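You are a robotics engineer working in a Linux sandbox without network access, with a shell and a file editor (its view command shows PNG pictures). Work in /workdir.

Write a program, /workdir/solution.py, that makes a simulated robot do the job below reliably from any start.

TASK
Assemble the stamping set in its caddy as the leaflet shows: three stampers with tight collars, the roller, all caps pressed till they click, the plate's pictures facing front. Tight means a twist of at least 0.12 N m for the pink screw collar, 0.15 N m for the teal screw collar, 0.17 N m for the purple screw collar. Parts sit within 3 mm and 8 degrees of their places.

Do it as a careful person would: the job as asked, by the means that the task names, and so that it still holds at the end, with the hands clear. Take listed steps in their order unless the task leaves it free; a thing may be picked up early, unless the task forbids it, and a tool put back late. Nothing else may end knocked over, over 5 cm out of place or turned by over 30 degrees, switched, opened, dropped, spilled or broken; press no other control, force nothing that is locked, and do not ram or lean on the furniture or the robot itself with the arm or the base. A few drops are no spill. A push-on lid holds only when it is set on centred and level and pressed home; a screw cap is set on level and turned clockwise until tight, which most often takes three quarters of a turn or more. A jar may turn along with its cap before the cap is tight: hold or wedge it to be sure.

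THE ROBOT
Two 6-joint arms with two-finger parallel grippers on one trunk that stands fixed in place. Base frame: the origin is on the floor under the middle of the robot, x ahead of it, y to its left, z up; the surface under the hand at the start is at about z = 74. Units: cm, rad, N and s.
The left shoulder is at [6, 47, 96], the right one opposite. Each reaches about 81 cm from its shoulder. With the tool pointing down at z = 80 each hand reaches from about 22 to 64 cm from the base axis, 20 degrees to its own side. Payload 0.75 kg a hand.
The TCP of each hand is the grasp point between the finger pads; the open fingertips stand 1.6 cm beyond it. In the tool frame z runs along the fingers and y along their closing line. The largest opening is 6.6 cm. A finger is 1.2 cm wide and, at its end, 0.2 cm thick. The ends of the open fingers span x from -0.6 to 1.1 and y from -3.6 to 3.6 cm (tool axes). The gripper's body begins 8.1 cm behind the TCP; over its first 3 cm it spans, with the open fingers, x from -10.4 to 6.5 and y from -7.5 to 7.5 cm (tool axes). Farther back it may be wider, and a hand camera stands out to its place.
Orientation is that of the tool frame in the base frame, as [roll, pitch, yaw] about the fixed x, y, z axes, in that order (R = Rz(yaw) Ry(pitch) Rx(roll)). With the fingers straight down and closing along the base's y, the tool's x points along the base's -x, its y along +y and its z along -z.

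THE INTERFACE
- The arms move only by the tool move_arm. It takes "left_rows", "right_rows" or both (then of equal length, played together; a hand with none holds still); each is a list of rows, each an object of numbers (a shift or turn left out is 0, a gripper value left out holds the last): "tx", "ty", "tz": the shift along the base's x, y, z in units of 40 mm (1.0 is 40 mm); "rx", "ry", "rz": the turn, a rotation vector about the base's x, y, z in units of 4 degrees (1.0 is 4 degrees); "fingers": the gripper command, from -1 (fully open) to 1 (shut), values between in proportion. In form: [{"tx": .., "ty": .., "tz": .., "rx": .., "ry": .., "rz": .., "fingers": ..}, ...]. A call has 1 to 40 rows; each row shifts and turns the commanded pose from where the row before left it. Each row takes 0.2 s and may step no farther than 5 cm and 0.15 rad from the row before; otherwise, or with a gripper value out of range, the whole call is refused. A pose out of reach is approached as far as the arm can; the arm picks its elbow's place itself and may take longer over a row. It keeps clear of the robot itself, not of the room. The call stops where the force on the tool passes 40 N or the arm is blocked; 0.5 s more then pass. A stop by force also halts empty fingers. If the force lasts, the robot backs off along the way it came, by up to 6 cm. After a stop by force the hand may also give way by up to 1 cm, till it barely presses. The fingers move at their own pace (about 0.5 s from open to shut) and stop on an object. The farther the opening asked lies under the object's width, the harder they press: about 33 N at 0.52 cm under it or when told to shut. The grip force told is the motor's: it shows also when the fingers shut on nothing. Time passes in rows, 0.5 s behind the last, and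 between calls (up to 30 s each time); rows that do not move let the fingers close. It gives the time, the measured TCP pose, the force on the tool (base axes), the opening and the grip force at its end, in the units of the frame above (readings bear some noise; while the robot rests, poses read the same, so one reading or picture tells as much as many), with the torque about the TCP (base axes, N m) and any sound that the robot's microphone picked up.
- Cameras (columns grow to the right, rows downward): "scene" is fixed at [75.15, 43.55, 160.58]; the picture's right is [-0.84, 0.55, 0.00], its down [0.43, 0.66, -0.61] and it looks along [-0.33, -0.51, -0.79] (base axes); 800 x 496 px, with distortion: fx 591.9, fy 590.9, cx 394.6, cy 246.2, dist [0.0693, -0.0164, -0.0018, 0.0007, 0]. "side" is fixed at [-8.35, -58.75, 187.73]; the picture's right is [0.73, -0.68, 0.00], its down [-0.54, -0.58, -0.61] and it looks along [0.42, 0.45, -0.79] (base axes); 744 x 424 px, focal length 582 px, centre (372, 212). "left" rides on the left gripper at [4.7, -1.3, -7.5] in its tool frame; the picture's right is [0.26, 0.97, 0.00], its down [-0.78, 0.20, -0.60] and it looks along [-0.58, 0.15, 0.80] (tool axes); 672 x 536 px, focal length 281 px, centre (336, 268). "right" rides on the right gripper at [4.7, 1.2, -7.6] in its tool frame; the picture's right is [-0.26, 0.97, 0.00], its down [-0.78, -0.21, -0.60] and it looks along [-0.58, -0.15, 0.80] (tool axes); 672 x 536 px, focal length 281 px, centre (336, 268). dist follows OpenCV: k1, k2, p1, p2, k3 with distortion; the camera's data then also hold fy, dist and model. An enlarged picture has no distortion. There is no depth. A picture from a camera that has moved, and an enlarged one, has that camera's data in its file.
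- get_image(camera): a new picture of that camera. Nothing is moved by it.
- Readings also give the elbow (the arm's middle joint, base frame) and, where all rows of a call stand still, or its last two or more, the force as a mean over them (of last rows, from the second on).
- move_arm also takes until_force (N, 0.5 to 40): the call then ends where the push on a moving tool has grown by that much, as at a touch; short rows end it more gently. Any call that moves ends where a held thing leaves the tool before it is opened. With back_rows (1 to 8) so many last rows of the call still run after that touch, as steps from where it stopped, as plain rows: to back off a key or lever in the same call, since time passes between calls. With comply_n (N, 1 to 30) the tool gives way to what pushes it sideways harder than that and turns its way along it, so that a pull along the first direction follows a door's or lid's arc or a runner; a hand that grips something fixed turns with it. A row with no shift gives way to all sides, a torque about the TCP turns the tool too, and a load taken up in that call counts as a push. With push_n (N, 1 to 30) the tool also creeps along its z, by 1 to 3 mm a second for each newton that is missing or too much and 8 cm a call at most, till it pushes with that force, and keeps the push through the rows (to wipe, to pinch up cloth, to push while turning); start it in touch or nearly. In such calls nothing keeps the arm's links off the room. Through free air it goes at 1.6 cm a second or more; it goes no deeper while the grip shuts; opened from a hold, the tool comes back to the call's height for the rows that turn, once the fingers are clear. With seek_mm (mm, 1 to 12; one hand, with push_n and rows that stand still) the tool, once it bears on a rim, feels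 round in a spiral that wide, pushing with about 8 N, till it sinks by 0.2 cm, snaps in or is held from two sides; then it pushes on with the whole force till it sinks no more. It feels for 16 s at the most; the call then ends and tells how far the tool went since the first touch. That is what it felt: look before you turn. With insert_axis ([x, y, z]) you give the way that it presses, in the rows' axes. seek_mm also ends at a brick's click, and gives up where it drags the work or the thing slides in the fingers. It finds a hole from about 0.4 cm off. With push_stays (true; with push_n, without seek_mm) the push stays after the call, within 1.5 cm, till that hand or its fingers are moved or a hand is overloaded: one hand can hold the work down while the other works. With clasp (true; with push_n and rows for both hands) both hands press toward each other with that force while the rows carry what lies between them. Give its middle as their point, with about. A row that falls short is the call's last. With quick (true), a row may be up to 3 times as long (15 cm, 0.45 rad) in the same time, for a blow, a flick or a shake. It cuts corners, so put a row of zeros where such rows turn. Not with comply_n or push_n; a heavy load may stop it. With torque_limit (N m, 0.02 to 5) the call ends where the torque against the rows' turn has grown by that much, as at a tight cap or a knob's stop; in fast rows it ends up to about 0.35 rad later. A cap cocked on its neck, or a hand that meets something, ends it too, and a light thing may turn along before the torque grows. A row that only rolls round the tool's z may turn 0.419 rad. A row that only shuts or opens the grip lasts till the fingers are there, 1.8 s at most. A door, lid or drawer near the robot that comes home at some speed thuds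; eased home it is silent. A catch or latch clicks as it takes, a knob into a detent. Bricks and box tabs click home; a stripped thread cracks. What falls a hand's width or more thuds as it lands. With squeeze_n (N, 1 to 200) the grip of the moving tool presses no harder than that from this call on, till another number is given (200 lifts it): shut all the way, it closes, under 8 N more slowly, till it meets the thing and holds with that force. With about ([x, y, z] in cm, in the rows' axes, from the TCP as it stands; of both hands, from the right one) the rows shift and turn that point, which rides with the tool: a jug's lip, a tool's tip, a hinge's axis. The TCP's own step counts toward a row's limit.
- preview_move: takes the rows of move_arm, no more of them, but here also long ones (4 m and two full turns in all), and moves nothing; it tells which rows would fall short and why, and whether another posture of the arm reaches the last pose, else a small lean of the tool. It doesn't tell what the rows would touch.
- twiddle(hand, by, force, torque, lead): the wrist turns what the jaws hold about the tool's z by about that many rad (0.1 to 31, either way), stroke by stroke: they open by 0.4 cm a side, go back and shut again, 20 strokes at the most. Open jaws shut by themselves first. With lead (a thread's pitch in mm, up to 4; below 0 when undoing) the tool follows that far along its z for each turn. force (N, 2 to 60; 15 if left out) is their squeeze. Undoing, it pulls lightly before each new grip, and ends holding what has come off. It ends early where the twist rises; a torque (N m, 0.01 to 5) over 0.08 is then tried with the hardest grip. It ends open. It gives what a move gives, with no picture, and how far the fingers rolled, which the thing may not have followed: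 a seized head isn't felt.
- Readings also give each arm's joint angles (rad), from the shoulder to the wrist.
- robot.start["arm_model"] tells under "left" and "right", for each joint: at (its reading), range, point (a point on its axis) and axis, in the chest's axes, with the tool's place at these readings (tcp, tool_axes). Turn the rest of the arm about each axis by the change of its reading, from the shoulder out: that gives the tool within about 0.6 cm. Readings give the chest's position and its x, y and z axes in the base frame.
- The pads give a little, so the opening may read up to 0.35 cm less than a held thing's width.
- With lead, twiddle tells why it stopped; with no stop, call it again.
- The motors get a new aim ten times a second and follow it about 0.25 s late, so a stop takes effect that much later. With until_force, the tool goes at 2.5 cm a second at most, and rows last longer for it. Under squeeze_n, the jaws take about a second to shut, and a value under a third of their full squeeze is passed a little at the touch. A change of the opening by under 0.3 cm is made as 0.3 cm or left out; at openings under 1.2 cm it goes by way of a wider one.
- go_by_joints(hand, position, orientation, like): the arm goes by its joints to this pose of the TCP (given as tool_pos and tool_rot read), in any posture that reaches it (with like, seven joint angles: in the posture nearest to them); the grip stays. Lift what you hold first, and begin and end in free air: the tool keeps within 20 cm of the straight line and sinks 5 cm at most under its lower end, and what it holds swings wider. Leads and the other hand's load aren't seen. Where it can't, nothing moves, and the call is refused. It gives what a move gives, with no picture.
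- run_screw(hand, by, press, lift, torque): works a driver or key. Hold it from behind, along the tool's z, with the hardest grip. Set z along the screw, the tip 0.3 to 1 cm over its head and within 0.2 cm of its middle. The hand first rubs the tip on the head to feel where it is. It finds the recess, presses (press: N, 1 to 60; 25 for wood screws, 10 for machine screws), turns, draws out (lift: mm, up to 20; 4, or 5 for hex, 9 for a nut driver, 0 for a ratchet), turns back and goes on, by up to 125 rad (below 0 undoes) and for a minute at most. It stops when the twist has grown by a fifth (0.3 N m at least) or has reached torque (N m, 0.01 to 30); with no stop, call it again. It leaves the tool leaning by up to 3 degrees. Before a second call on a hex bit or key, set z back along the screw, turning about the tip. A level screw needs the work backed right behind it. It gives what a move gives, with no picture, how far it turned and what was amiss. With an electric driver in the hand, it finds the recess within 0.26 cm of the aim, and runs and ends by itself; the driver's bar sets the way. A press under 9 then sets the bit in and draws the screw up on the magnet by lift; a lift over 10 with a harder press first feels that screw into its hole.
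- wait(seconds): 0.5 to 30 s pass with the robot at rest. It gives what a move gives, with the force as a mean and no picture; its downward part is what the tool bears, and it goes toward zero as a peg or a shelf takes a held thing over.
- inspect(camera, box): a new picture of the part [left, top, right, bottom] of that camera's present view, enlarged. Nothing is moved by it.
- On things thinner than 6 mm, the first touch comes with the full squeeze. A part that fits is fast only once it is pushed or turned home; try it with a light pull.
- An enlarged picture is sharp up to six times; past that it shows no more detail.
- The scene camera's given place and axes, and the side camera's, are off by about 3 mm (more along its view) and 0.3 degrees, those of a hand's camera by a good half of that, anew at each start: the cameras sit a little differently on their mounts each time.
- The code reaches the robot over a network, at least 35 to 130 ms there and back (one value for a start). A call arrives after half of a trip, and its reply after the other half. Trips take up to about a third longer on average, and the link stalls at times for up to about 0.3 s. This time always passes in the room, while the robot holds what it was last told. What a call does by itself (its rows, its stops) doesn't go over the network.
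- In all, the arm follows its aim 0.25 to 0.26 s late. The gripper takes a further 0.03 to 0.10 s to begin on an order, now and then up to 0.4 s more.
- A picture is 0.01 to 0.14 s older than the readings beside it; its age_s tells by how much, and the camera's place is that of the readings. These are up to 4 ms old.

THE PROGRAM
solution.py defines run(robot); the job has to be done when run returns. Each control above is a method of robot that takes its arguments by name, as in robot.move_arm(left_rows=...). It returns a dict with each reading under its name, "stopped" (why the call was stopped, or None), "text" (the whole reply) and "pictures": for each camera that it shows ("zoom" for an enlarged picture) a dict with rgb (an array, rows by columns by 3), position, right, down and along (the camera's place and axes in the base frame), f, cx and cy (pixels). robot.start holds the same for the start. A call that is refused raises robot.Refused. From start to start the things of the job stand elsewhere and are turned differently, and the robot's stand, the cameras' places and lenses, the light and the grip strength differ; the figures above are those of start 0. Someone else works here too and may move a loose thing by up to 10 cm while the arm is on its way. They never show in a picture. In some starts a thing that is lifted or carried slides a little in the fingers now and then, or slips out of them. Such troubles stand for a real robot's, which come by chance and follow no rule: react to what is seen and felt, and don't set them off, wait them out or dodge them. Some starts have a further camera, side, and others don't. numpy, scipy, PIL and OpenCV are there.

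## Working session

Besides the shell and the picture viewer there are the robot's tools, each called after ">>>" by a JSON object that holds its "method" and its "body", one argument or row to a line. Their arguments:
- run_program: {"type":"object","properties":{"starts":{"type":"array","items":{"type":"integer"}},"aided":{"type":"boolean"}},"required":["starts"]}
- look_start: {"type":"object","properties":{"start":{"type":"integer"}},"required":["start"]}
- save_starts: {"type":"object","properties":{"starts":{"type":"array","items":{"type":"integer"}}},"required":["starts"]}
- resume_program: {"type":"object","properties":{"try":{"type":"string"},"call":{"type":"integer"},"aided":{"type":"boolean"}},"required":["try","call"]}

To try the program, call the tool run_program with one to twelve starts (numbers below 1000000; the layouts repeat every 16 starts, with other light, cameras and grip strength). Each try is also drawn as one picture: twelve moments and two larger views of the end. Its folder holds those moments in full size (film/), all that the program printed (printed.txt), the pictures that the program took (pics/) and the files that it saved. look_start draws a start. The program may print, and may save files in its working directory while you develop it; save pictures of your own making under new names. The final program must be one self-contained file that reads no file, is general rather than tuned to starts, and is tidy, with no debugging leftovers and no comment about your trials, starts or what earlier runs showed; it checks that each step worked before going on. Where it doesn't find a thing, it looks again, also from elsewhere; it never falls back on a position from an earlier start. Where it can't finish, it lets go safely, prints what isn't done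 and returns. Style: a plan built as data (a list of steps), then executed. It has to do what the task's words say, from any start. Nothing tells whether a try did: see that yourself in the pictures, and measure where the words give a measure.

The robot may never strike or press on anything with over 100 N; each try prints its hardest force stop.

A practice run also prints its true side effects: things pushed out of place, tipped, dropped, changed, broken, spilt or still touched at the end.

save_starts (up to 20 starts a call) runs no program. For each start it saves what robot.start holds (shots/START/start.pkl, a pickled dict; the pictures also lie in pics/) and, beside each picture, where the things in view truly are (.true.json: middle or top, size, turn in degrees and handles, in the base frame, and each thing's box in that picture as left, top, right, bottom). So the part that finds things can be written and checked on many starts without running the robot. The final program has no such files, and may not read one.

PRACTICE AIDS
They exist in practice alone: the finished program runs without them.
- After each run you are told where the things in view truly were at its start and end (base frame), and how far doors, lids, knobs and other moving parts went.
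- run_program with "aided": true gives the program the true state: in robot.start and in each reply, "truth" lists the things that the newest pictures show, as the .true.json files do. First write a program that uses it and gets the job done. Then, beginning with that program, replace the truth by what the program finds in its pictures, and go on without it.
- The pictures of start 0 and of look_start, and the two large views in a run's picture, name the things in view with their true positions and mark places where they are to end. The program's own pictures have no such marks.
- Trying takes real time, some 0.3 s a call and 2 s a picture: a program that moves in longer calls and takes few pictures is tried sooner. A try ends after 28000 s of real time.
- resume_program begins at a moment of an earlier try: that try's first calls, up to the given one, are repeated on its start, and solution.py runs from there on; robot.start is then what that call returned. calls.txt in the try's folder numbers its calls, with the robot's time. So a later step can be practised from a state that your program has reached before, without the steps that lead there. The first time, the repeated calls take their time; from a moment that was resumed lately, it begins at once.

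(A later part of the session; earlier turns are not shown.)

View /workdir/tmp/m0.png

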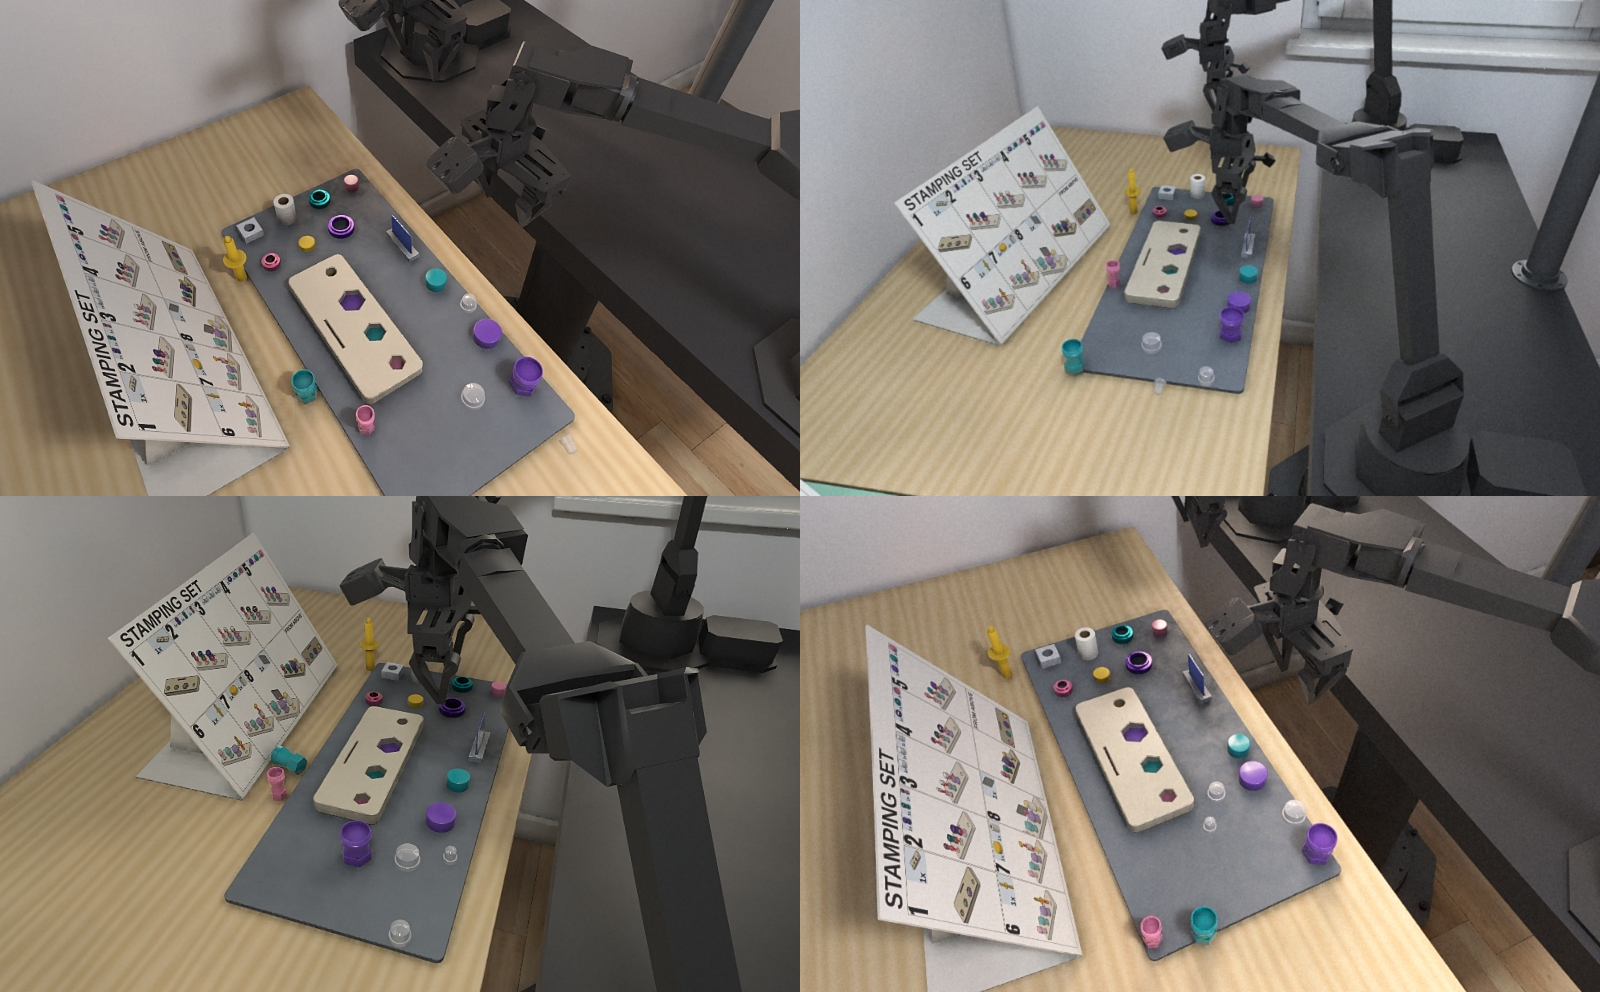

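View /workdir/tmp/m1.png

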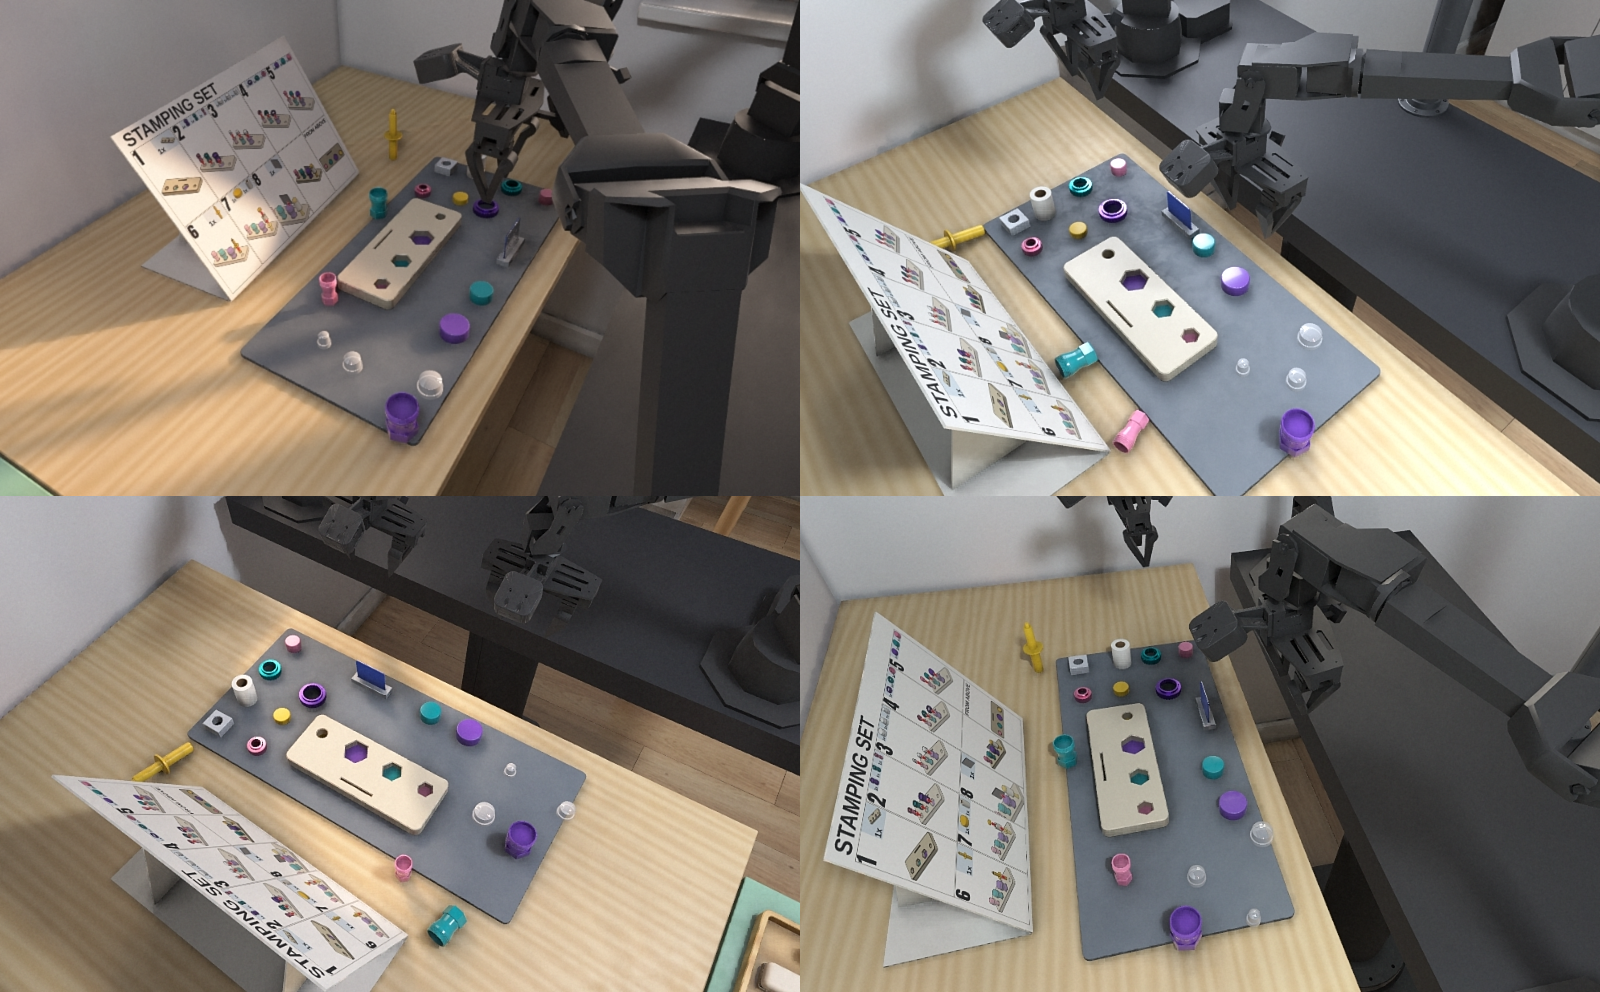

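View /workdir/tmp/m2.png

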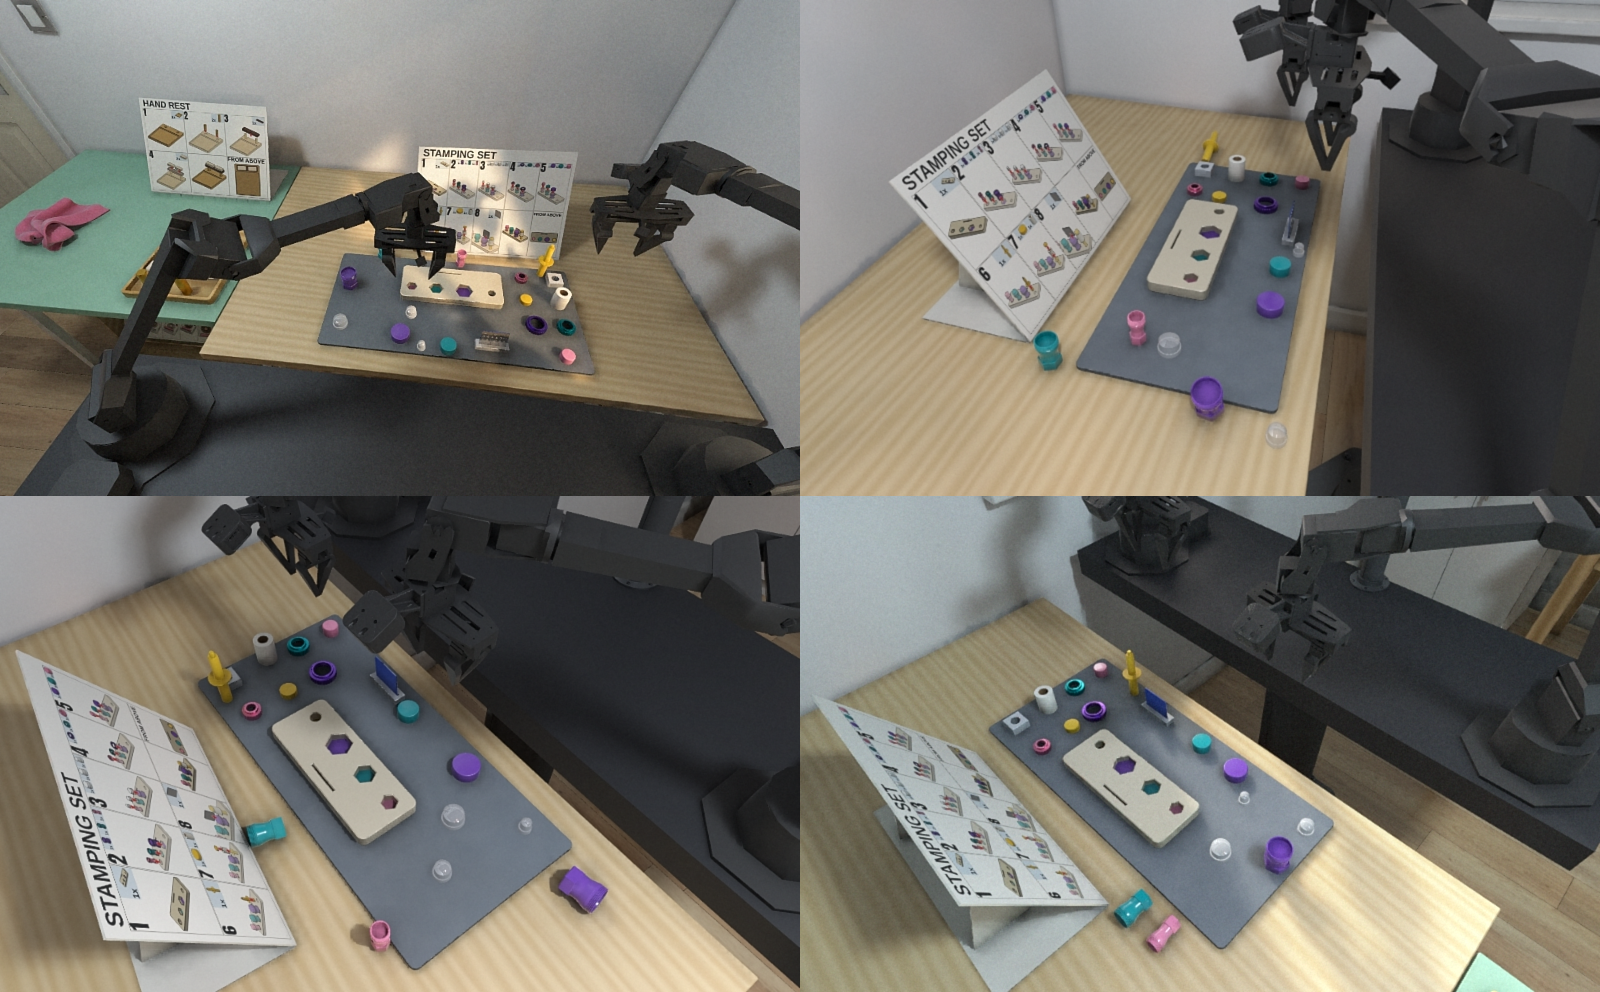

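View /workdir/tmp/m3.png

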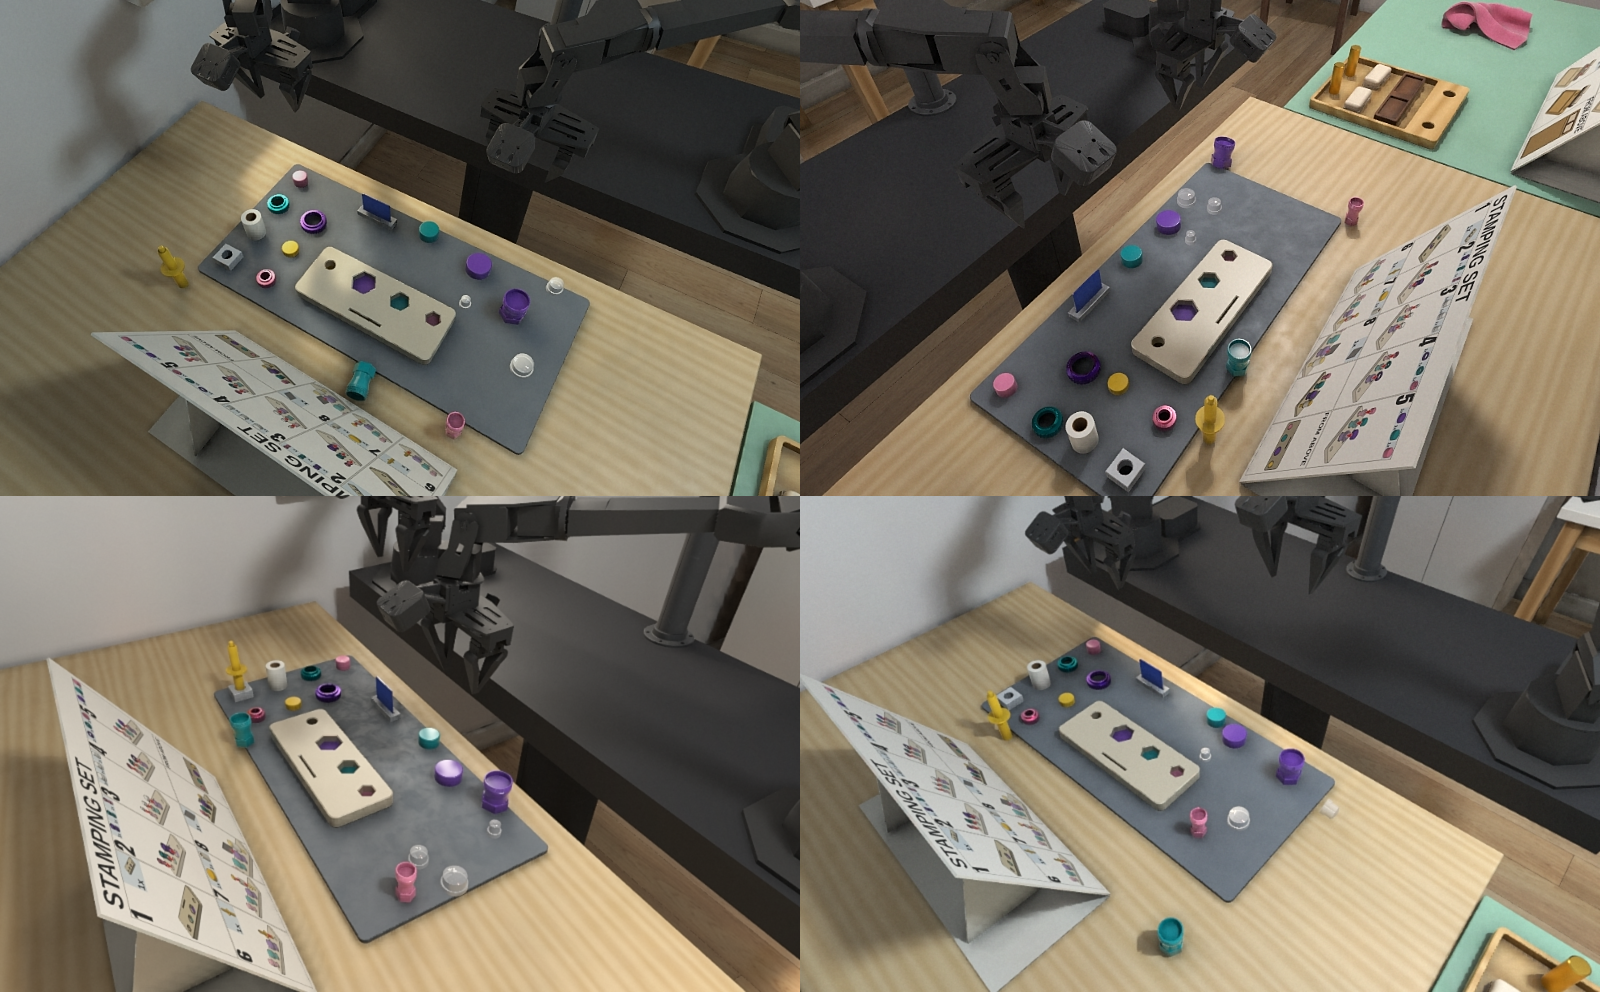

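```bash
cd /workdir; python3 -c "
import json,glob,collections
T=collections.defaultdict(dict)
for s in range(16):
    for f in glob.glob(f'shots/{s}/pics/*.true.json'):
        for t in json.load(open(f))['things']:
            T[t['name']][s]=t
for n,d in T.items():
    print(n, list(d.values())[0]['size'], set(k for t in d.values() for k in t))
    if any(w in n for w in ('barrel','jelly','handle')):
      for s,t in sorted(d.items()):
        print('   ',s,t['centre'],t['yaw'],t['tilt'],t['foot_top_z'])
    else:
        print('   ',' '.join(f\"{s}:({t['centre'][0]},{t['centre'][1]},{t['centre'][2]},y{t['yaw']:.0f},t{t['tilt']})\" for s,t in sorted(d.items())))
"
```

```text
pink stamper barrel [2.6, 2.6, 5.2] {'yaw', 'name', 'size', 'foot_top_z', 'tilt', 'box', 'centre'}
    0 [60.6, 13.7, 77.4] 76.0 0 [74.8, 80.0]
    1 [57.1, 6.2, 77.4] 66.0 0 [74.8, 80.0]
    2 [60.4, 4.2, 76.6] 133.0 0 [74.0, 79.2]
    3 [62.1, 22.0, 77.4] -79.0 0 [74.8, 80.0]
    4 [57.8, 14.1, 77.4] 91.0 0 [74.8, 80.0]
    5 [56.5, 14.0, 75.2] 112.0 87 [73.8, 76.6]
    6 [65.0, 12.3, 76.6] 11.0 0 [74.0, 79.2]
    7 [51.6, 8.8, 77.4] -75.0 0 [74.8, 80.0]
    8 [57.5, -9.6, 77.4] 97.0 0 [74.8, 80.0]
    9 [51.1, 17.3, 77.4] 67.0 0 [74.8, 80.0]
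    10 [54.7, 23.8, 76.6] -31.0 0 [74.0, 79.2]
    11 [67.7, 21.7, 75.2] 94.0 87 [73.8, 76.6]
    12 [65.3, 19.3, 76.6] 155.0 0 [74.0, 79.2]
    13 [59.8, 25.2, 76.6] -11.0 0 [74.0, 79.2]
    14 [50.5, 21.3, 77.4] -94.0 0 [74.8, 80.0]
    15 [52.4, 13.3, 77.4] -50.0 0 [74.8, 80.0]
small jelly head [2.0, 2.0, 2.5] {'yaw', 'name', 'size', 'foot_top_z', 'tilt', 'box', 'centre'}
    0 [37.6, 31.9, 74.9] 161.0 99 [73.4, 76.5]
    1 [42.3, 31.3, 74.9] -90.0 99 [73.8, 76.1]
    2 [31.3, 9.1, 76.0] -54.0 0 [74.8, 77.3]
    3 [47.8, 10.1, 76.0] 8.0 0 [74.8, 77.3]
    4 [53.3, 21.9, 76.0] -150.0 0 [74.8, 77.3]
    5 [38.9, 16.7, 76.0] -84.0 0 [74.8, 77.3]
    6 [40.4, 18.3, 76.0] 147.0 0 [74.8, 77.3]
    7 [34.7, 19.0, 76.0] 67.0 0 [74.8, 77.3]
    8 [30.1, -0.2, 76.0] -18.0 0 [74.8, 77.3]
    9 [30.0, -10.6, 76.0] -83.0 0 [74.8, 77.3]
    10 [27.6, 23.2, 76.0] -139.0 0 [74.8, 77.3]
    11 [41.4, 15.2, 76.0] -146.0 0 [74.8, 77.3]
    12 [45.5, 11.3, 76.0] -48.0 0 [74.8, 77.3]
    13 [38.2, 4.0, 76.0] 179.0 0 [74.8, 77.3]
    14 [33.9, 18.4, 76.0] -98.0 0 [74.8, 77.3]
    15 [39.8, 4.0, 76.0] -9.0 0 [74.8, 77.3]
teal stamper barrel [3.5, 3.3, 5.2] {'yaw', 'name', 'size', 'foot_top_z', 'tilt', 'box', 'centre'}
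    0 [65.4, 3.9, 76.6] -69.0 0 [74.0, 79.2]
    1 [57.4, 29.4, 77.4] -80.0 0 [74.8, 80.0]
    2 [61.8, -2.7, 75.6] 75.0 88 [73.8, 77.4]
    3 [55.6, 24.1, 77.4] 148.0 0 [74.8, 80.0]
    4 [63.1, -9.4, 77.4] 105.0 0 [74.8, 80.0]
    5 [56.2, 0.2, 75.6] 90.0 87 [73.2, 78.1]
    6 [68.5, 22.0, 75.6] 79.0 88 [73.8, 77.4]
    7 [58.0, -15.6, 77.4] 19.0 0 [74.8, 80.0]
    8 [58.3, 12.5, 77.4] -132.0 0 [74.8, 80.0]
    9 [62.3, 24.3, 76.6] -156.0 0 [74.0, 79.2]
    10 [58.7, 0.7, 75.6] -111.0 87 [73.2, 78.1]
    11 [68.3, 15.7, 75.6] -89.0 87 [73.8, 77.4]
    12 [66.3, 3.5, 75.6] 100.0 87 [73.2, 78.1]
    13 [58.2, -13.3, 77.4] 100.0 0 [74.8, 80.0]
    14 [58.2, -20.1, 77.4] -36.0 0 [74.8, 80.0]
    15 [68.2, 22.1, 76.6] -85.0 0 [74.0, 79.2]
medium jelly head [2.7, 2.7, 2.5] {'yaw', 'name', 'size', 'foot_top_z', 'tilt', 'box', 'centre'}
    0 [35.2, 5.4, 76.0] -17.0 0 [74.8, 77.3]
    1 [34.9, 28.2, 76.0] 126.0 0 [74.8, 77.3]
    2 [34.3, 23.0, 76.0] -4.0 0 [74.8, 77.3]
    3 [44.3, 5.3, 76.0] 128.0 0 [74.8, 77.3]
    4 [47.3, 23.3, 76.0] 104.0 0 [74.8, 77.3]
    5 [34.5, 22.9, 76.0] 22.0 0 [74.8, 77.3]
    6 [42.4, 29.2, 76.0] -47.0 0 [74.8, 77.3]
    7 [41.1, 11.1, 76.0] -145.0 0 [74.8, 77.3]
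    8 [39.1, 2.9, 76.0] -167.0 0 [74.8, 77.3]
    9 [28.1, 28.1, 75.2] 107.0 0 [74.0, 76.5]
    10 [42.0, 21.3, 76.0] 24.0 0 [74.8, 77.3]
    11 [38.6, 26.6, 76.0] 89.0 0 [74.8, 77.3]
    12 [34.7, 23.2, 76.0] 101.0 0 [74.8, 77.3]
    13 [37.4, 13.2, 76.0] -69.0 0 [74.8, 77.3]
    14 [46.1, 17.4, 76.0] 75.0 0 [74.8, 77.3]
    15 [35.0, 26.9, 75.3] -177.0 99 [73.8, 76.8]
purple stamper barrel [4.4, 4.1, 5.2] {'yaw', 'name', 'size', 'foot_top_z', 'tilt', 'box', 'centre'}
    0 [36.9, 21.2, 77.4] 19.0 0 [74.8, 80.0]
    1 [32.3, 16.6, 77.4] -25.0 0 [74.8, 80.0]
    2 [44.0, 12.5, 77.4] 120.0 0 [74.8, 80.0]
    3 [35.5, 20.4, 77.4] 30.0 0 [74.8, 80.0]
    4 [36.2, 28.4, 77.4] 137.0 0 [74.8, 80.0]
    5 [41.0, 28.8, 77.4] -13.0 0 [74.8, 80.0]
    6 [51.7, 25.2, 77.4] -99.0 0 [74.8, 80.0]
    7 [44.4, 19.3, 77.4] -10.0 0 [74.8, 80.0]
    8 [46.7, 20.2, 77.4] -99.0 0 [74.8, 80.0]
    9 [37.7, 26.6, 77.0] 172.0 15 [73.9, 80.0]
    10 [28.4, 35.0, 76.0] 3.0 87 [73.0, 79.1]
    11 [46.9, 26.7, 77.4] 105.0 0 [74.8, 80.0]
    12 [43.0, 18.9, 77.4] -127.0 0 [74.8, 80.0]
    13 [31.1, 26.2, 77.0] 12.0 16 [73.9, 80.2]
    14 [30.1, 13.7, 77.4] -8.0 0 [74.8, 80.0]
    15 [33.4, 17.6, 77.4] -167.0 0 [74.8, 80.0]
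large jelly head [3.5, 3.5, 2.5] {'yaw', 'name', 'size', 'foot_top_z', 'tilt', 'box', 'centre'}
    0 [44.8, 18.8, 76.0] -59.0 0 [74.8, 77.3]
    1 [45.7, 22.1, 76.0] -113.0 0 [74.8, 77.3]
    2 [36.9, 11.3, 76.0] -120.0 0 [74.8, 77.3]
    3 [35.3, 13.6, 76.0] -4.0 0 [74.8, 77.3]
    4 [36.0, 21.0, 76.0] -167.0 0 [74.8, 77.3]
    5 [27.8, 19.2, 76.0] -146.0 0 [74.8, 77.3]
    6 [49.9, 18.3, 76.0] -124.0 0 [74.8, 77.3]
    7 [29.7, 6.2, 76.0] -3.0 0 [74.8, 77.3]
    8 [34.3, 20.0, 76.0] -14.0 0 [74.8, 77.3]
    9 [45.9, 17.8, 76.0] -168.0 0 [74.8, 77.3]
    10 [35.1, 15.6, 76.0] -171.0 0 [74.8, 77.3]
    11 [51.9, 18.9, 76.0] -11.0 0 [74.8, 77.3]
    12 [51.1, 24.1, 76.0] 99.0 0 [74.8, 77.3]
    13 [31.8, 12.1, 76.0] 42.0 0 [74.8, 77.3]
    14 [44.1, 23.1, 76.0] 37.0 0 [74.8, 77.3]
    15 [46.6, 16.9, 76.0] 149.0 0 [74.8, 77.3]
roller handle [3.7, 3.7, 11.6] {'yaw', 'name', 'size', 'foot_top_z', 'tilt', 'box', 'centre'}
    0 [64.6, -21.8, 79.8] 109.0 0 [74.0, 85.6]
    1 [60.4, -21.8, 79.8] 87.0 0 [74.0, 85.6]
    2 [59.7, -36.6, 79.8] 111.0 0 [74.0, 85.6]
    3 [67.0, -34.7, 79.8] 60.0 0 [74.0, 85.6]
    4 [71.6, -29.0, 79.8] -120.0 0 [74.0, 85.6]
    5 [59.4, -32.4, 75.9] 111.0 80 [72.5, 79.4]
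    6 [70.5, -31.9, 75.9] -110.0 80 [72.3, 79.5]
    7 [62.0, -41.5, 79.8] -87.0 0 [74.0, 85.6]
    8 [56.4, -31.4, 80.6] 166.0 0 [74.8, 86.4]
    9 [55.3, -45.0, 75.9] 171.0 80 [72.3, 79.5]
    10 [50.9, -26.4, 80.6] -65.0 0 [74.8, 86.4]
    11 [36.4, -19.6, 80.6] -10.0 0 [74.8, 86.4]
    12 [66.8, -33.5, 79.8] -13.0 0 [74.0, 85.6]
    13 [60.3, -24.4, 79.8] 178.0 0 [74.0, 85.6]
    14 [54.0, -34.5, 80.6] -90.0 0 [74.8, 86.4]
    15 [59.8, -27.8, 79.8] -90.0 0 [74.0, 85.6]
refill roll [3.5, 3.5, 4.8] {'yaw', 'name', 'size', 'foot_top_z', 'tilt', 'box', 'centre'}
    0:(51.7,-29.2,77.2,y-90,t0) 1:(46.9,-31.3,77.2,y-90,t0) 2:(48.4,-35.0,77.2,y-157,t0) 3:(51.9,-33.0,77.2,y138,t0) 4:(53.0,-31.1,77.2,y72,t0) 5:(43.6,-28.8,77.2,y37,t0) 6:(51.7,-29.2,77.2,y-90,t0) 7:(45.4,-39.2,77.2,y111,t0) 8:(46.7,-34.2,77.2,y-90,t0) 9:(46.7,-34.2,77.2,y-90,t0) 10:(40.4,-30.8,77.2,y106,t0) 11:(51.7,-29.2,77.2,y-90,t0) 12:(51.7,-29.2,77.2,y-90,t0) 13:(46.7,-34.2,77.2,y-90,t0) 14:(46.7,-34.2,77.2,y-90,t0) 15:(46.7,-34.2,77.2,y-90,t0)
winter picture plate [6.0, 0.2, 6.0] {'yaw', 'name', 'size', 'foot_top_z', 'tilt', 'box', 'centre'}
    0:(37.4,-11.5,77.8,y-90,t2) 1:(32.4,-11.5,77.8,y-90,t2) 2:(32.4,-16.5,77.8,y-90,t2) 3:(37.4,-16.5,77.8,y-90,t2) 4:(37.4,-11.5,77.8,y-90,t2) 5:(27.4,-11.5,77.8,y-90,t2) 6:(37.4,-11.5,77.8,y-90,t2) 7:(32.4,-21.5,77.8,y-90,t2) 8:(32.4,-16.5,77.8,y-90,t2) 9:(32.4,-16.5,77.8,y-90,t2) 10:(27.4,-11.5,77.8,y-90,t2) 11:(37.4,-11.5,77.8,y-90,t2) 12:(37.4,-11.5,77.8,y-90,t2) 13:(32.4,-16.5,77.8,y-90,t2) 14:(32.4,-16.5,77.8,y-90,t2) 15:(32.4,-16.5,77.8,y-90,t2)
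pink screw collar [3.2, 3.2, 1.6] {'yaw', 'name', 'size', 'foot_top_z', 'tilt', 'box', 'centre'}
    0:(59.0,-21.0,75.6,y-90,t0) 1:(54.0,-21.0,75.6,y-90,t0) 2:(54.5,-24.4,75.6,y23,t0) 3:(59.0,-26.0,75.6,y-90,t0) 4:(59.2,-19.7,75.6,y77,t0) 5:(49.6,-23.0,75.6,y-40,t0) 6:(59.0,-21.0,75.6,y-90,t0) 7:(54.0,-31.0,75.6,y-90,t0) 8:(54.0,-26.0,75.6,y-90,t0) 9:(54.0,-26.0,75.6,y-90,t0) 10:(49.0,-21.0,75.6,y-90,t0) 11:(59.0,-21.0,75.6,y-90,t0) 12:(59.0,-21.0,75.6,y-90,t0) 13:(54.0,-26.0,75.6,y-90,t0) 14:(54.0,-26.0,75.6,y-90,t0) 15:(54.3,-27.7,75.6,y96,t0)
pink dust cap [2.8, 2.8, 2.0] {'yaw', 'name', 'size', 'foot_top_z', 'tilt', 'centre'}
    0:(37.3,-29.5,75.8,y-90,t0) 1:(32.3,-29.5,75.8,y-90,t0) 2:(32.3,-34.5,75.8,y-90,t0) 3:(37.5,-32.7,75.8,y-93,t0) 4:(37.3,-29.5,75.8,y-90,t0) 5:(27.3,-29.5,75.8,y-90,t0) 6:(37.3,-29.5,75.8,y-90,t0) 7:(32.3,-39.5,75.8,y-90,t0) 8:(31.5,-32.9,75.8,y134,t0) 9:(32.3,-34.5,75.8,y-90,t0) 10:(27.3,-29.5,75.8,y-90,t0) 11:(37.3,-29.5,75.8,y-90,t0) 12:(37.3,-29.5,75.8,y-90,t0) 13:(32.3,-34.5,75.8,y-90,t0) 14:(32.3,-34.5,75.8,y-90,t0) 15:(32.3,-34.5,75.8,y-90,t0)
teal screw collar [4.0, 4.0, 1.6] {'yaw', 'name', 'size', 'foot_top_z', 'tilt', 'box', 'centre'}
    0:(44.5,-29.5,75.6,y-90,t0) 1:(39.5,-29.5,75.6,y-90,t0) 2:(39.5,-34.5,75.6,y-90,t0) 3:(44.5,-34.5,75.6,y-90,t0) 4:(44.5,-29.5,75.6,y-90,t0) 5:(35.4,-29.9,75.6,y141,t0) 6:(44.5,-29.5,75.6,y-90,t0) 7:(39.5,-39.5,75.6,y-90,t0) 8:(39.5,-34.5,75.6,y-90,t0) 9:(39.5,-34.5,75.6,y-90,t0) 10:(34.5,-29.5,75.6,y-90,t0) 11:(44.5,-29.5,75.6,y-90,t0) 12:(44.5,-29.5,75.6,y-90,t0) 13:(41.0,-35.2,75.6,y95,t0) 14:(39.5,-34.5,75.6,y-90,t0) 15:(39.5,-34.5,75.6,y-90,t0)
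teal dust cap [3.6, 3.6, 2.0] {'yaw', 'name', 'size', 'foot_top_z', 'tilt', 'box', 'centre'}
    0:(37.0,-1.5,75.8,y-145,t0) 1:(31.1,-0.9,75.8,y-142,t0) 2:(33.8,-6.5,75.8,y-76,t0) 3:(37.0,-1.2,75.8,y89,t0) 4:(37.3,1.0,75.8,y-90,t0) 5:(27.9,-4.6,75.8,y-24,t0) 6:(37.3,1.0,75.8,y-90,t0) 7:(34.0,-8.3,75.8,y-157,t0) 8:(30.7,-6.4,75.8,y0,t0) 9:(32.6,-5.0,75.8,y-176,t0) 10:(28.0,-4.6,75.8,y23,t0) 11:(37.3,1.0,75.8,y-90,t0) 12:(35.6,-1.2,75.8,y-42,t0) 13:(32.2,-5.3,75.8,y-105,t0) 14:(30.5,-4.2,75.8,y-42,t0) 15:(31.2,-0.6,75.8,y-10,t0)
purple screw collar [4.7, 4.7, 1.6] {'yaw', 'name', 'size', 'foot_top_z', 'tilt', 'box', 'centre'}
    0:(44.5,-21.2,75.6,y-90,t0) 1:(39.5,-21.2,75.6,y-90,t0) 2:(39.5,-26.2,75.6,y-90,t0) 3:(44.5,-26.2,75.6,y-90,t0) 4:(46.1,-20.7,75.6,y-94,t0) 5:(34.5,-21.2,75.6,y-90,t0) 6:(45.1,-19.3,75.6,y13,t0) 7:(37.8,-29.3,75.6,y103,t0) 8:(39.2,-27.6,75.6,y-15,t0) 9:(38.4,-24.2,75.6,y102,t0) 10:(34.5,-21.2,75.6,y-90,t0) 11:(46.1,-21.1,75.6,y-3,t0) 12:(44.5,-21.2,75.6,y-90,t0) 13:(39.5,-26.2,75.6,y-90,t0) 14:(39.5,-26.2,75.6,y-90,t0) 15:(38.5,-25.9,75.6,y117,t0)
purple dust cap [4.4, 4.4, 2.0] {'yaw', 'name', 'size', 'foot_top_z', 'tilt', 'box', 'centre'}
    0:(36.3,11.6,75.8,y-37,t0) 1:(31.9,8.2,75.8,y38,t0) 2:(34.4,2.3,75.8,y52,t0) 3:(37.7,5.0,75.8,y-90,t0) 4:(37.7,10.0,75.8,y-90,t0) 5:(29.1,4.4,75.8,y59,t0) 6:(37.3,8.8,75.8,y-160,t0) 7:(32.7,0.0,75.8,y-90,t0) 8:(32.7,5.0,75.8,y-90,t0) 9:(32.7,5.0,75.8,y-90,t0) 10:(27.7,10.0,75.8,y-90,t0) 11:(37.7,10.0,75.8,y-90,t0) 12:(37.7,10.0,75.8,y-90,t0) 13:(32.7,5.0,75.8,y-90,t0) 14:(32.7,5.0,75.8,y-90,t0) 15:(32.7,5.0,75.8,y-90,t0)
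yellow end cap [2.8, 2.8, 1.2] {'yaw', 'name', 'size', 'foot_top_z', 'tilt', 'box', 'centre'}
    0:(51.7,-21.2,75.4,y-90,t0) 1:(46.7,-21.2,75.4,y-90,t0) 2:(46.7,-26.2,75.4,y-90,t0) 3:(51.7,-26.2,75.4,y-90,t0) 4:(51.7,-21.2,75.4,y-90,t0) 5:(41.7,-21.2,75.4,y-90,t0) 6:(51.7,-21.2,75.4,y-90,t0) 7:(46.7,-31.2,75.4,y-90,t0) 8:(46.7,-26.2,75.4,y-90,t0) 9:(48.3,-24.7,75.4,y-52,t0) 10:(41.7,-21.2,75.4,y-90,t0) 11:(51.7,-21.2,75.4,y-90,t0) 12:(51.7,-21.2,75.4,y-90,t0) 13:(45.4,-25.4,75.4,y13,t0) 14:(46.7,-26.2,75.4,y-90,t0) 15:(46.7,-26.2,75.4,y-90,t0)
```

```bash
cd /workdir; cat > solution.py <<'EOF'
def run(robot):
    print(dir(robot))
    r = robot.inspect(camera="side", box=[420, 55, 620, 265])
    print(r["text"]); print({k:(v if k!='rgb' else v.shape) for k,v in r["pictures"]["zoom"].items()})
    r = robot.inspect(camera="right", box=[300, 300, 440, 480])
    r = robot.inspect(camera="right", box=[400, 300, 560, 480])
    r = robot.inspect(camera="scene", box=[210, 165, 370, 290])
    r = robot.inspect(camera="scene", box=[280, 245, 440, 405])
    r = robot.inspect(camera="scene", box=[420, 280, 600, 460])
    r = robot.inspect(camera="scene", box=[280, 360, 400, 445])
    r = robot.inspect(camera="side", box=[430, 70, 530, 150])
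    r = robot.inspect(camera="side", box=[510, 90, 610, 190])
    r = robot.inspect(camera="side", box=[420, 115, 520, 205])
    r = robot.inspect(camera="side", box=[490, 160, 590, 260])
    r = robot.move_arm(left_rows=[{"tz":0.1}])
    print(r.keys()); print(r["text"]); print(r["pictures"].keys())
    r = robot.get_image(camera="left")
    print(r.keys()); print(r["text"]); print(r["pictures"].keys())
EOF
```

```text
(no output)
```

>>> {"method": "run_program", "body": {
  "starts": [0]
}}

```text
start 0: the program ran to its end; ended at 2 s after 13 calls; force stops 0; side effects: none; picture: runs/002_start0/film.png
truly, at the start (base frame, cm): pink stamper barrel middle [60.6, 13.7, 77.4], turned 76.0 degrees; small jelly head middle [37.6, 31.9, 74.9], turned 161.0 degrees; teal stamper barrel middle [65.4, 3.9, 76.6], turned -69.0 degrees; medium jelly head middle [35.2, 5.4, 76.0], turned -17.0 degrees; purple stamper barrel middle [36.9, 21.2, 77.4], turned 19.0 degrees; large jelly head middle [44.8, 18.8, 76.0], turned -59.0 degrees; roller handle middle [64.6, -21.8, 79.8], turned 109.0 degrees; refill roll middle [51.7, -29.2, 77.2], turned -90.0 degrees; winter picture plate middle [37.4, -11.5, 77.8], turned -90.0 degrees; pink screw collar middle [59.0, -21.0, 75.6], turned -90.0 degrees; pink dust cap middle [37.3, -29.5, 75.8], turned -90.0 degrees; teal screw collar middle [44.5, -29.5, 75.6], turned -90.0 degrees; teal dust cap middle [37.0, -1.5, 75.8], turned -145.0 degrees; purple screw collar middle [44.5, -21.2, 75.6], turned -90.0 degrees; purple dust cap middle [36.3, 11.6, 75.8], turned -37.0 degrees; yellow end cap middle [51.7, -21.2, 75.4], turned -90.0 degrees
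truly, at the end (base frame, cm): pink stamper barrel middle [60.6, 13.7, 77.4], turned 76.0 degrees; small jelly head middle [37.6, 31.9, 74.9], turned 161.0 degrees; teal stamper barrel middle [65.4, 3.9, 76.6], turned -69.0 degrees; medium jelly head middle [35.2, 5.4, 76.0], turned -17.0 degrees; purple stamper barrel middle [36.9, 21.2, 77.4], turned 19.0 degrees; large jelly head middle [44.8, 18.8, 76.0], turned -59.0 degrees; roller handle middle [64.6, -21.8, 79.8], turned 109.0 degrees; refill roll middle [51.7, -29.2, 77.2], turned -90.0 degrees; winter picture plate middle [37.4, -11.5, 77.8], turned -90.0 degrees; pink screw collar middle [59.0, -21.0, 75.6], turned -90.0 degrees; pink dust cap middle [37.3, -29.5, 75.8], turned -90.0 degrees; teal screw collar middle [44.5, -29.5, 75.6], turned -90.0 degrees; teal dust cap middle [37.0, -1.5, 75.8], turned -145.0 degrees; purple screw collar middle [44.5, -21.2, 75.6], turned -90.0 degrees; purple dust cap middle [36.3, 11.6, 75.8], turned -37.0 degrees; yellow end cap middle [51.7, -21.2, 75.4], turned -90.0 degrees
['Refused', '__class__', '__delattr__', '__dict__', '__dir__', '__doc__', '__eq__', '__firstlineno__', '__format__', '__ge__', '__getattr__', '__getattribute__', '__getstate__', '__gt__', '__hash__', '__init__', '__init_subclass__', '__le__', '__lt__', '__module__', '__ne__', '__new__', '__reduce__', '__reduce_ex__', '__repr__', '__setattr__', '__sizeof__', '__static_attributes__', '__str__', '__subclasshook__', '__weakref__', '_answer', '_n', 'start']
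2.02 times; it has an f, cx and cy of its own
{'position': array([ -8.35, -58.75, 187.73]), 'right': array([ 0.7317, -0.6816,  0.    ]), 'down': array([-0.5377, -0.5772, -0.6146]), 'along': array([ 0.4189,  0.4497, -0.7888]), 'f': 1176.0, 'cx': 73.2, 'cy': 317.0, 'age_s': 0.031, 'rgb': (424, 744, 3)}
dict_keys(['stopped', 'text', 'time', 'left_tool_pos', 'left_tool_rot', 'left_contact_force', 'left_moment', 'left_width', 'left_grip_force', 'left_joint angles', 'left_elbow', 'right_tool_pos', 'right_tool_rot', 'right_contact_force', 'right_moment', 'right_width', 'right_grip_force', 'right_joint angles', 'right_elbow', "left joints allow a turn about the tool's z of", 'chest position', 'chest axes', 'pictures'])
time: 2.0
left_tool_pos: [34.34, 7.79, 103.33]
left_tool_rot: [3.128, -0.011, 3.136]
left_contact_force: [-5.4, 7.6, -5.0]
left_moment: [-0.18, -0.2, -0.02]
left_width: 6.6
left_grip_force: 0.0
left_joint angles: [0.944, 0.471, 0.0, 0.99, 0.002, 1.698, 0.939]
left_elbow: [17.09, 31.71, 120.0]
right_tool_pos: [31.36, -16.26, 109.27]
right_tool_rot: [-3.131, -0.01, -3.138]
right_contact_force: [-1.8, -3.4, -3.0]
right_moment: [0.14, -0.21, 0.02]
right_width: 6.6
right_grip_force: 0.0
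right_joint angles: [0.88, 0.155, 0.0, 1.265, 0.002, 1.738, 0.876]
right_elbow: [12.69, -38.9, 124.71]
left joints allow a turn about the tool's z of: [3.84, -2.094]
chest position: [-0.0, -0.0, 96.01]
chest axes: [[1.0, 0.0, 0.0], [0.0, 1.0, 0.0], [0.0, 0.0, 1.0]]
dict_keys([])
dict_keys(['stopped', 'text', 'taken', 'pictures'])
taken
dict_keys(['left'])
```

```bash
cd /workdir; ls -R runs/002_start0; cat runs/002_start0/calls.txt
```

```text
runs/002_start0:
calls.txt
film
film.png
pics
printed.txt
solution.py

runs/002_start0/film:
00_0s.png
01_0s.png
02_0s.png
03_0s.png
04_0s.png
05_0s.png
06_2s.png
07_2s.png
08_2s.png
09_2s.png
10_2s.png
11_2s.png

runs/002_start0/pics:
000_left.json
000_left.png
000_right.json
000_right.png
000_scene.json
000_scene.png
000_side.json
000_side.png
001_zoom.json
001_zoom.png
002_zoom.json
002_zoom.png
003_zoom.json
003_zoom.png
004_zoom.json
004_zoom.png
005_zoom.json
005_zoom.png
006_zoom.json
006_zoom.png
007_zoom.json
007_zoom.png
008_zoom.json
008_zoom.png
009_zoom.json
009_zoom.png
010_zoom.json
010_zoom.png
011_zoom.json
011_zoom.png
013_left.json
013_left.png
1 0.1 s inspect
2 0.2 s inspect
3 0.3 s inspect
4 0.4 s inspect
5 0.6 s inspect
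6 0.7 s inspect
7 0.8 s inspect
8 0.9 s inspect
9 1.0 s inspect
10 1.1 s inspect
11 1.2 s inspect
12 2.0 s move_arm
13 2.1 s get_image
```

View /workdir/runs/002_start0/film.png

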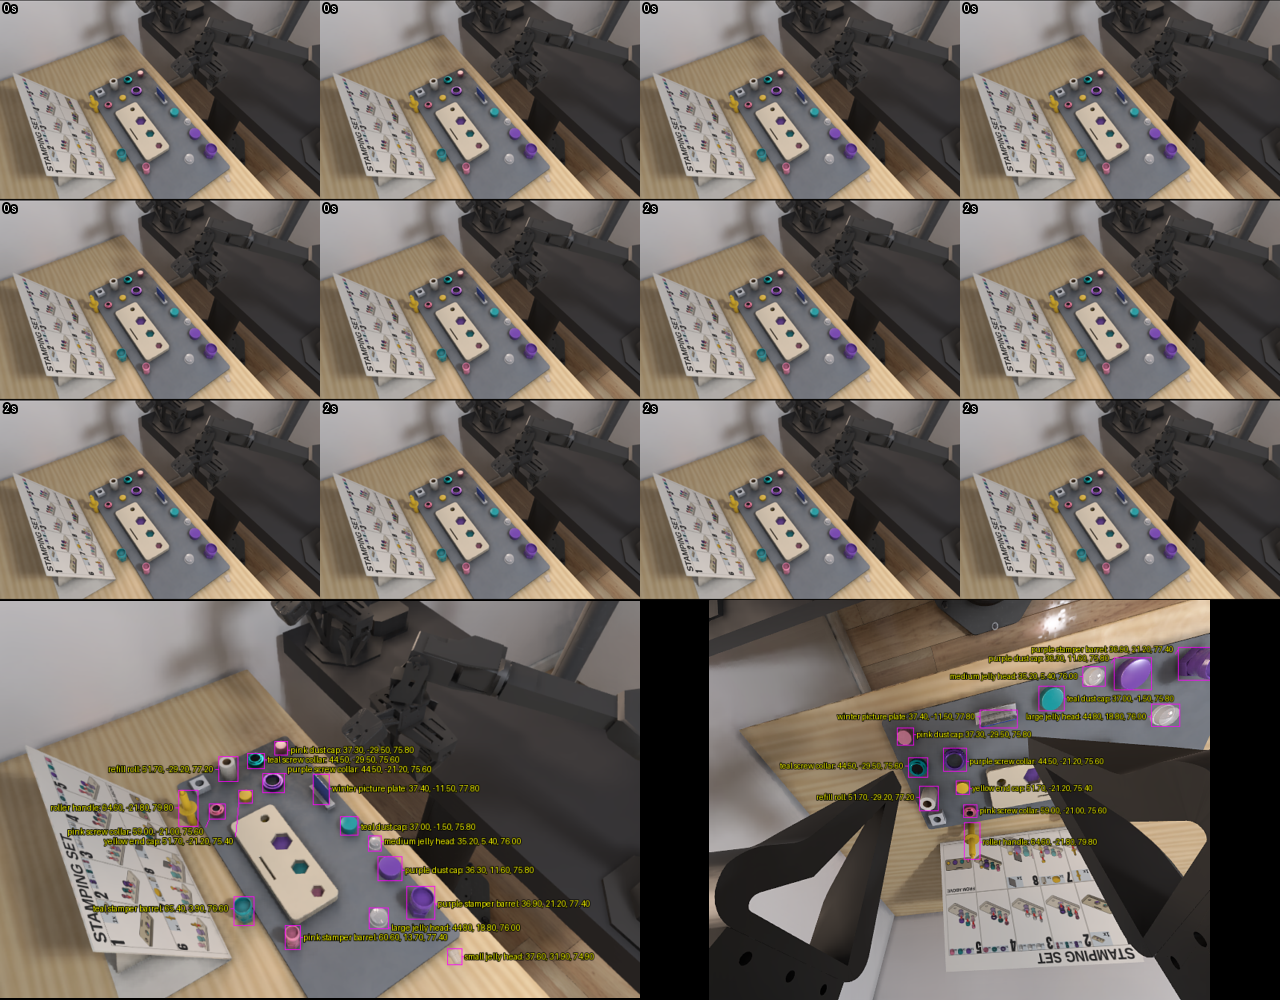

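```bash
cd /workdir; python3 -c "
from PIL import Image
p='runs/002_start0/pics/'
W=Image.new('RGB',(1488,848))
for j,k in enumerate([8,9,10,11]):
    W.paste(Image.open(p+f'{k:03d}_zoom.png'),((j%2)*744,(j//2)*424))
W.save('tmp/a.png')
W=Image.new('RGB',(1600,992))
for j,k in enumerate([4,5,6,7]):
    W.paste(Image.open(p+f'{k:03d}_zoom.png'),((j%2)*800,(j//2)*496))
W.save('tmp/b.png')
W=Image.new('RGB',(1344,536))
for j,k in enumerate([3,2]):
    W.paste(Image.open(p+f'{k:03d}_zoom.png').rotate(180),((j%2)*672,0))
W.save('tmp/c.png')
"
```

```text
(no output)
```

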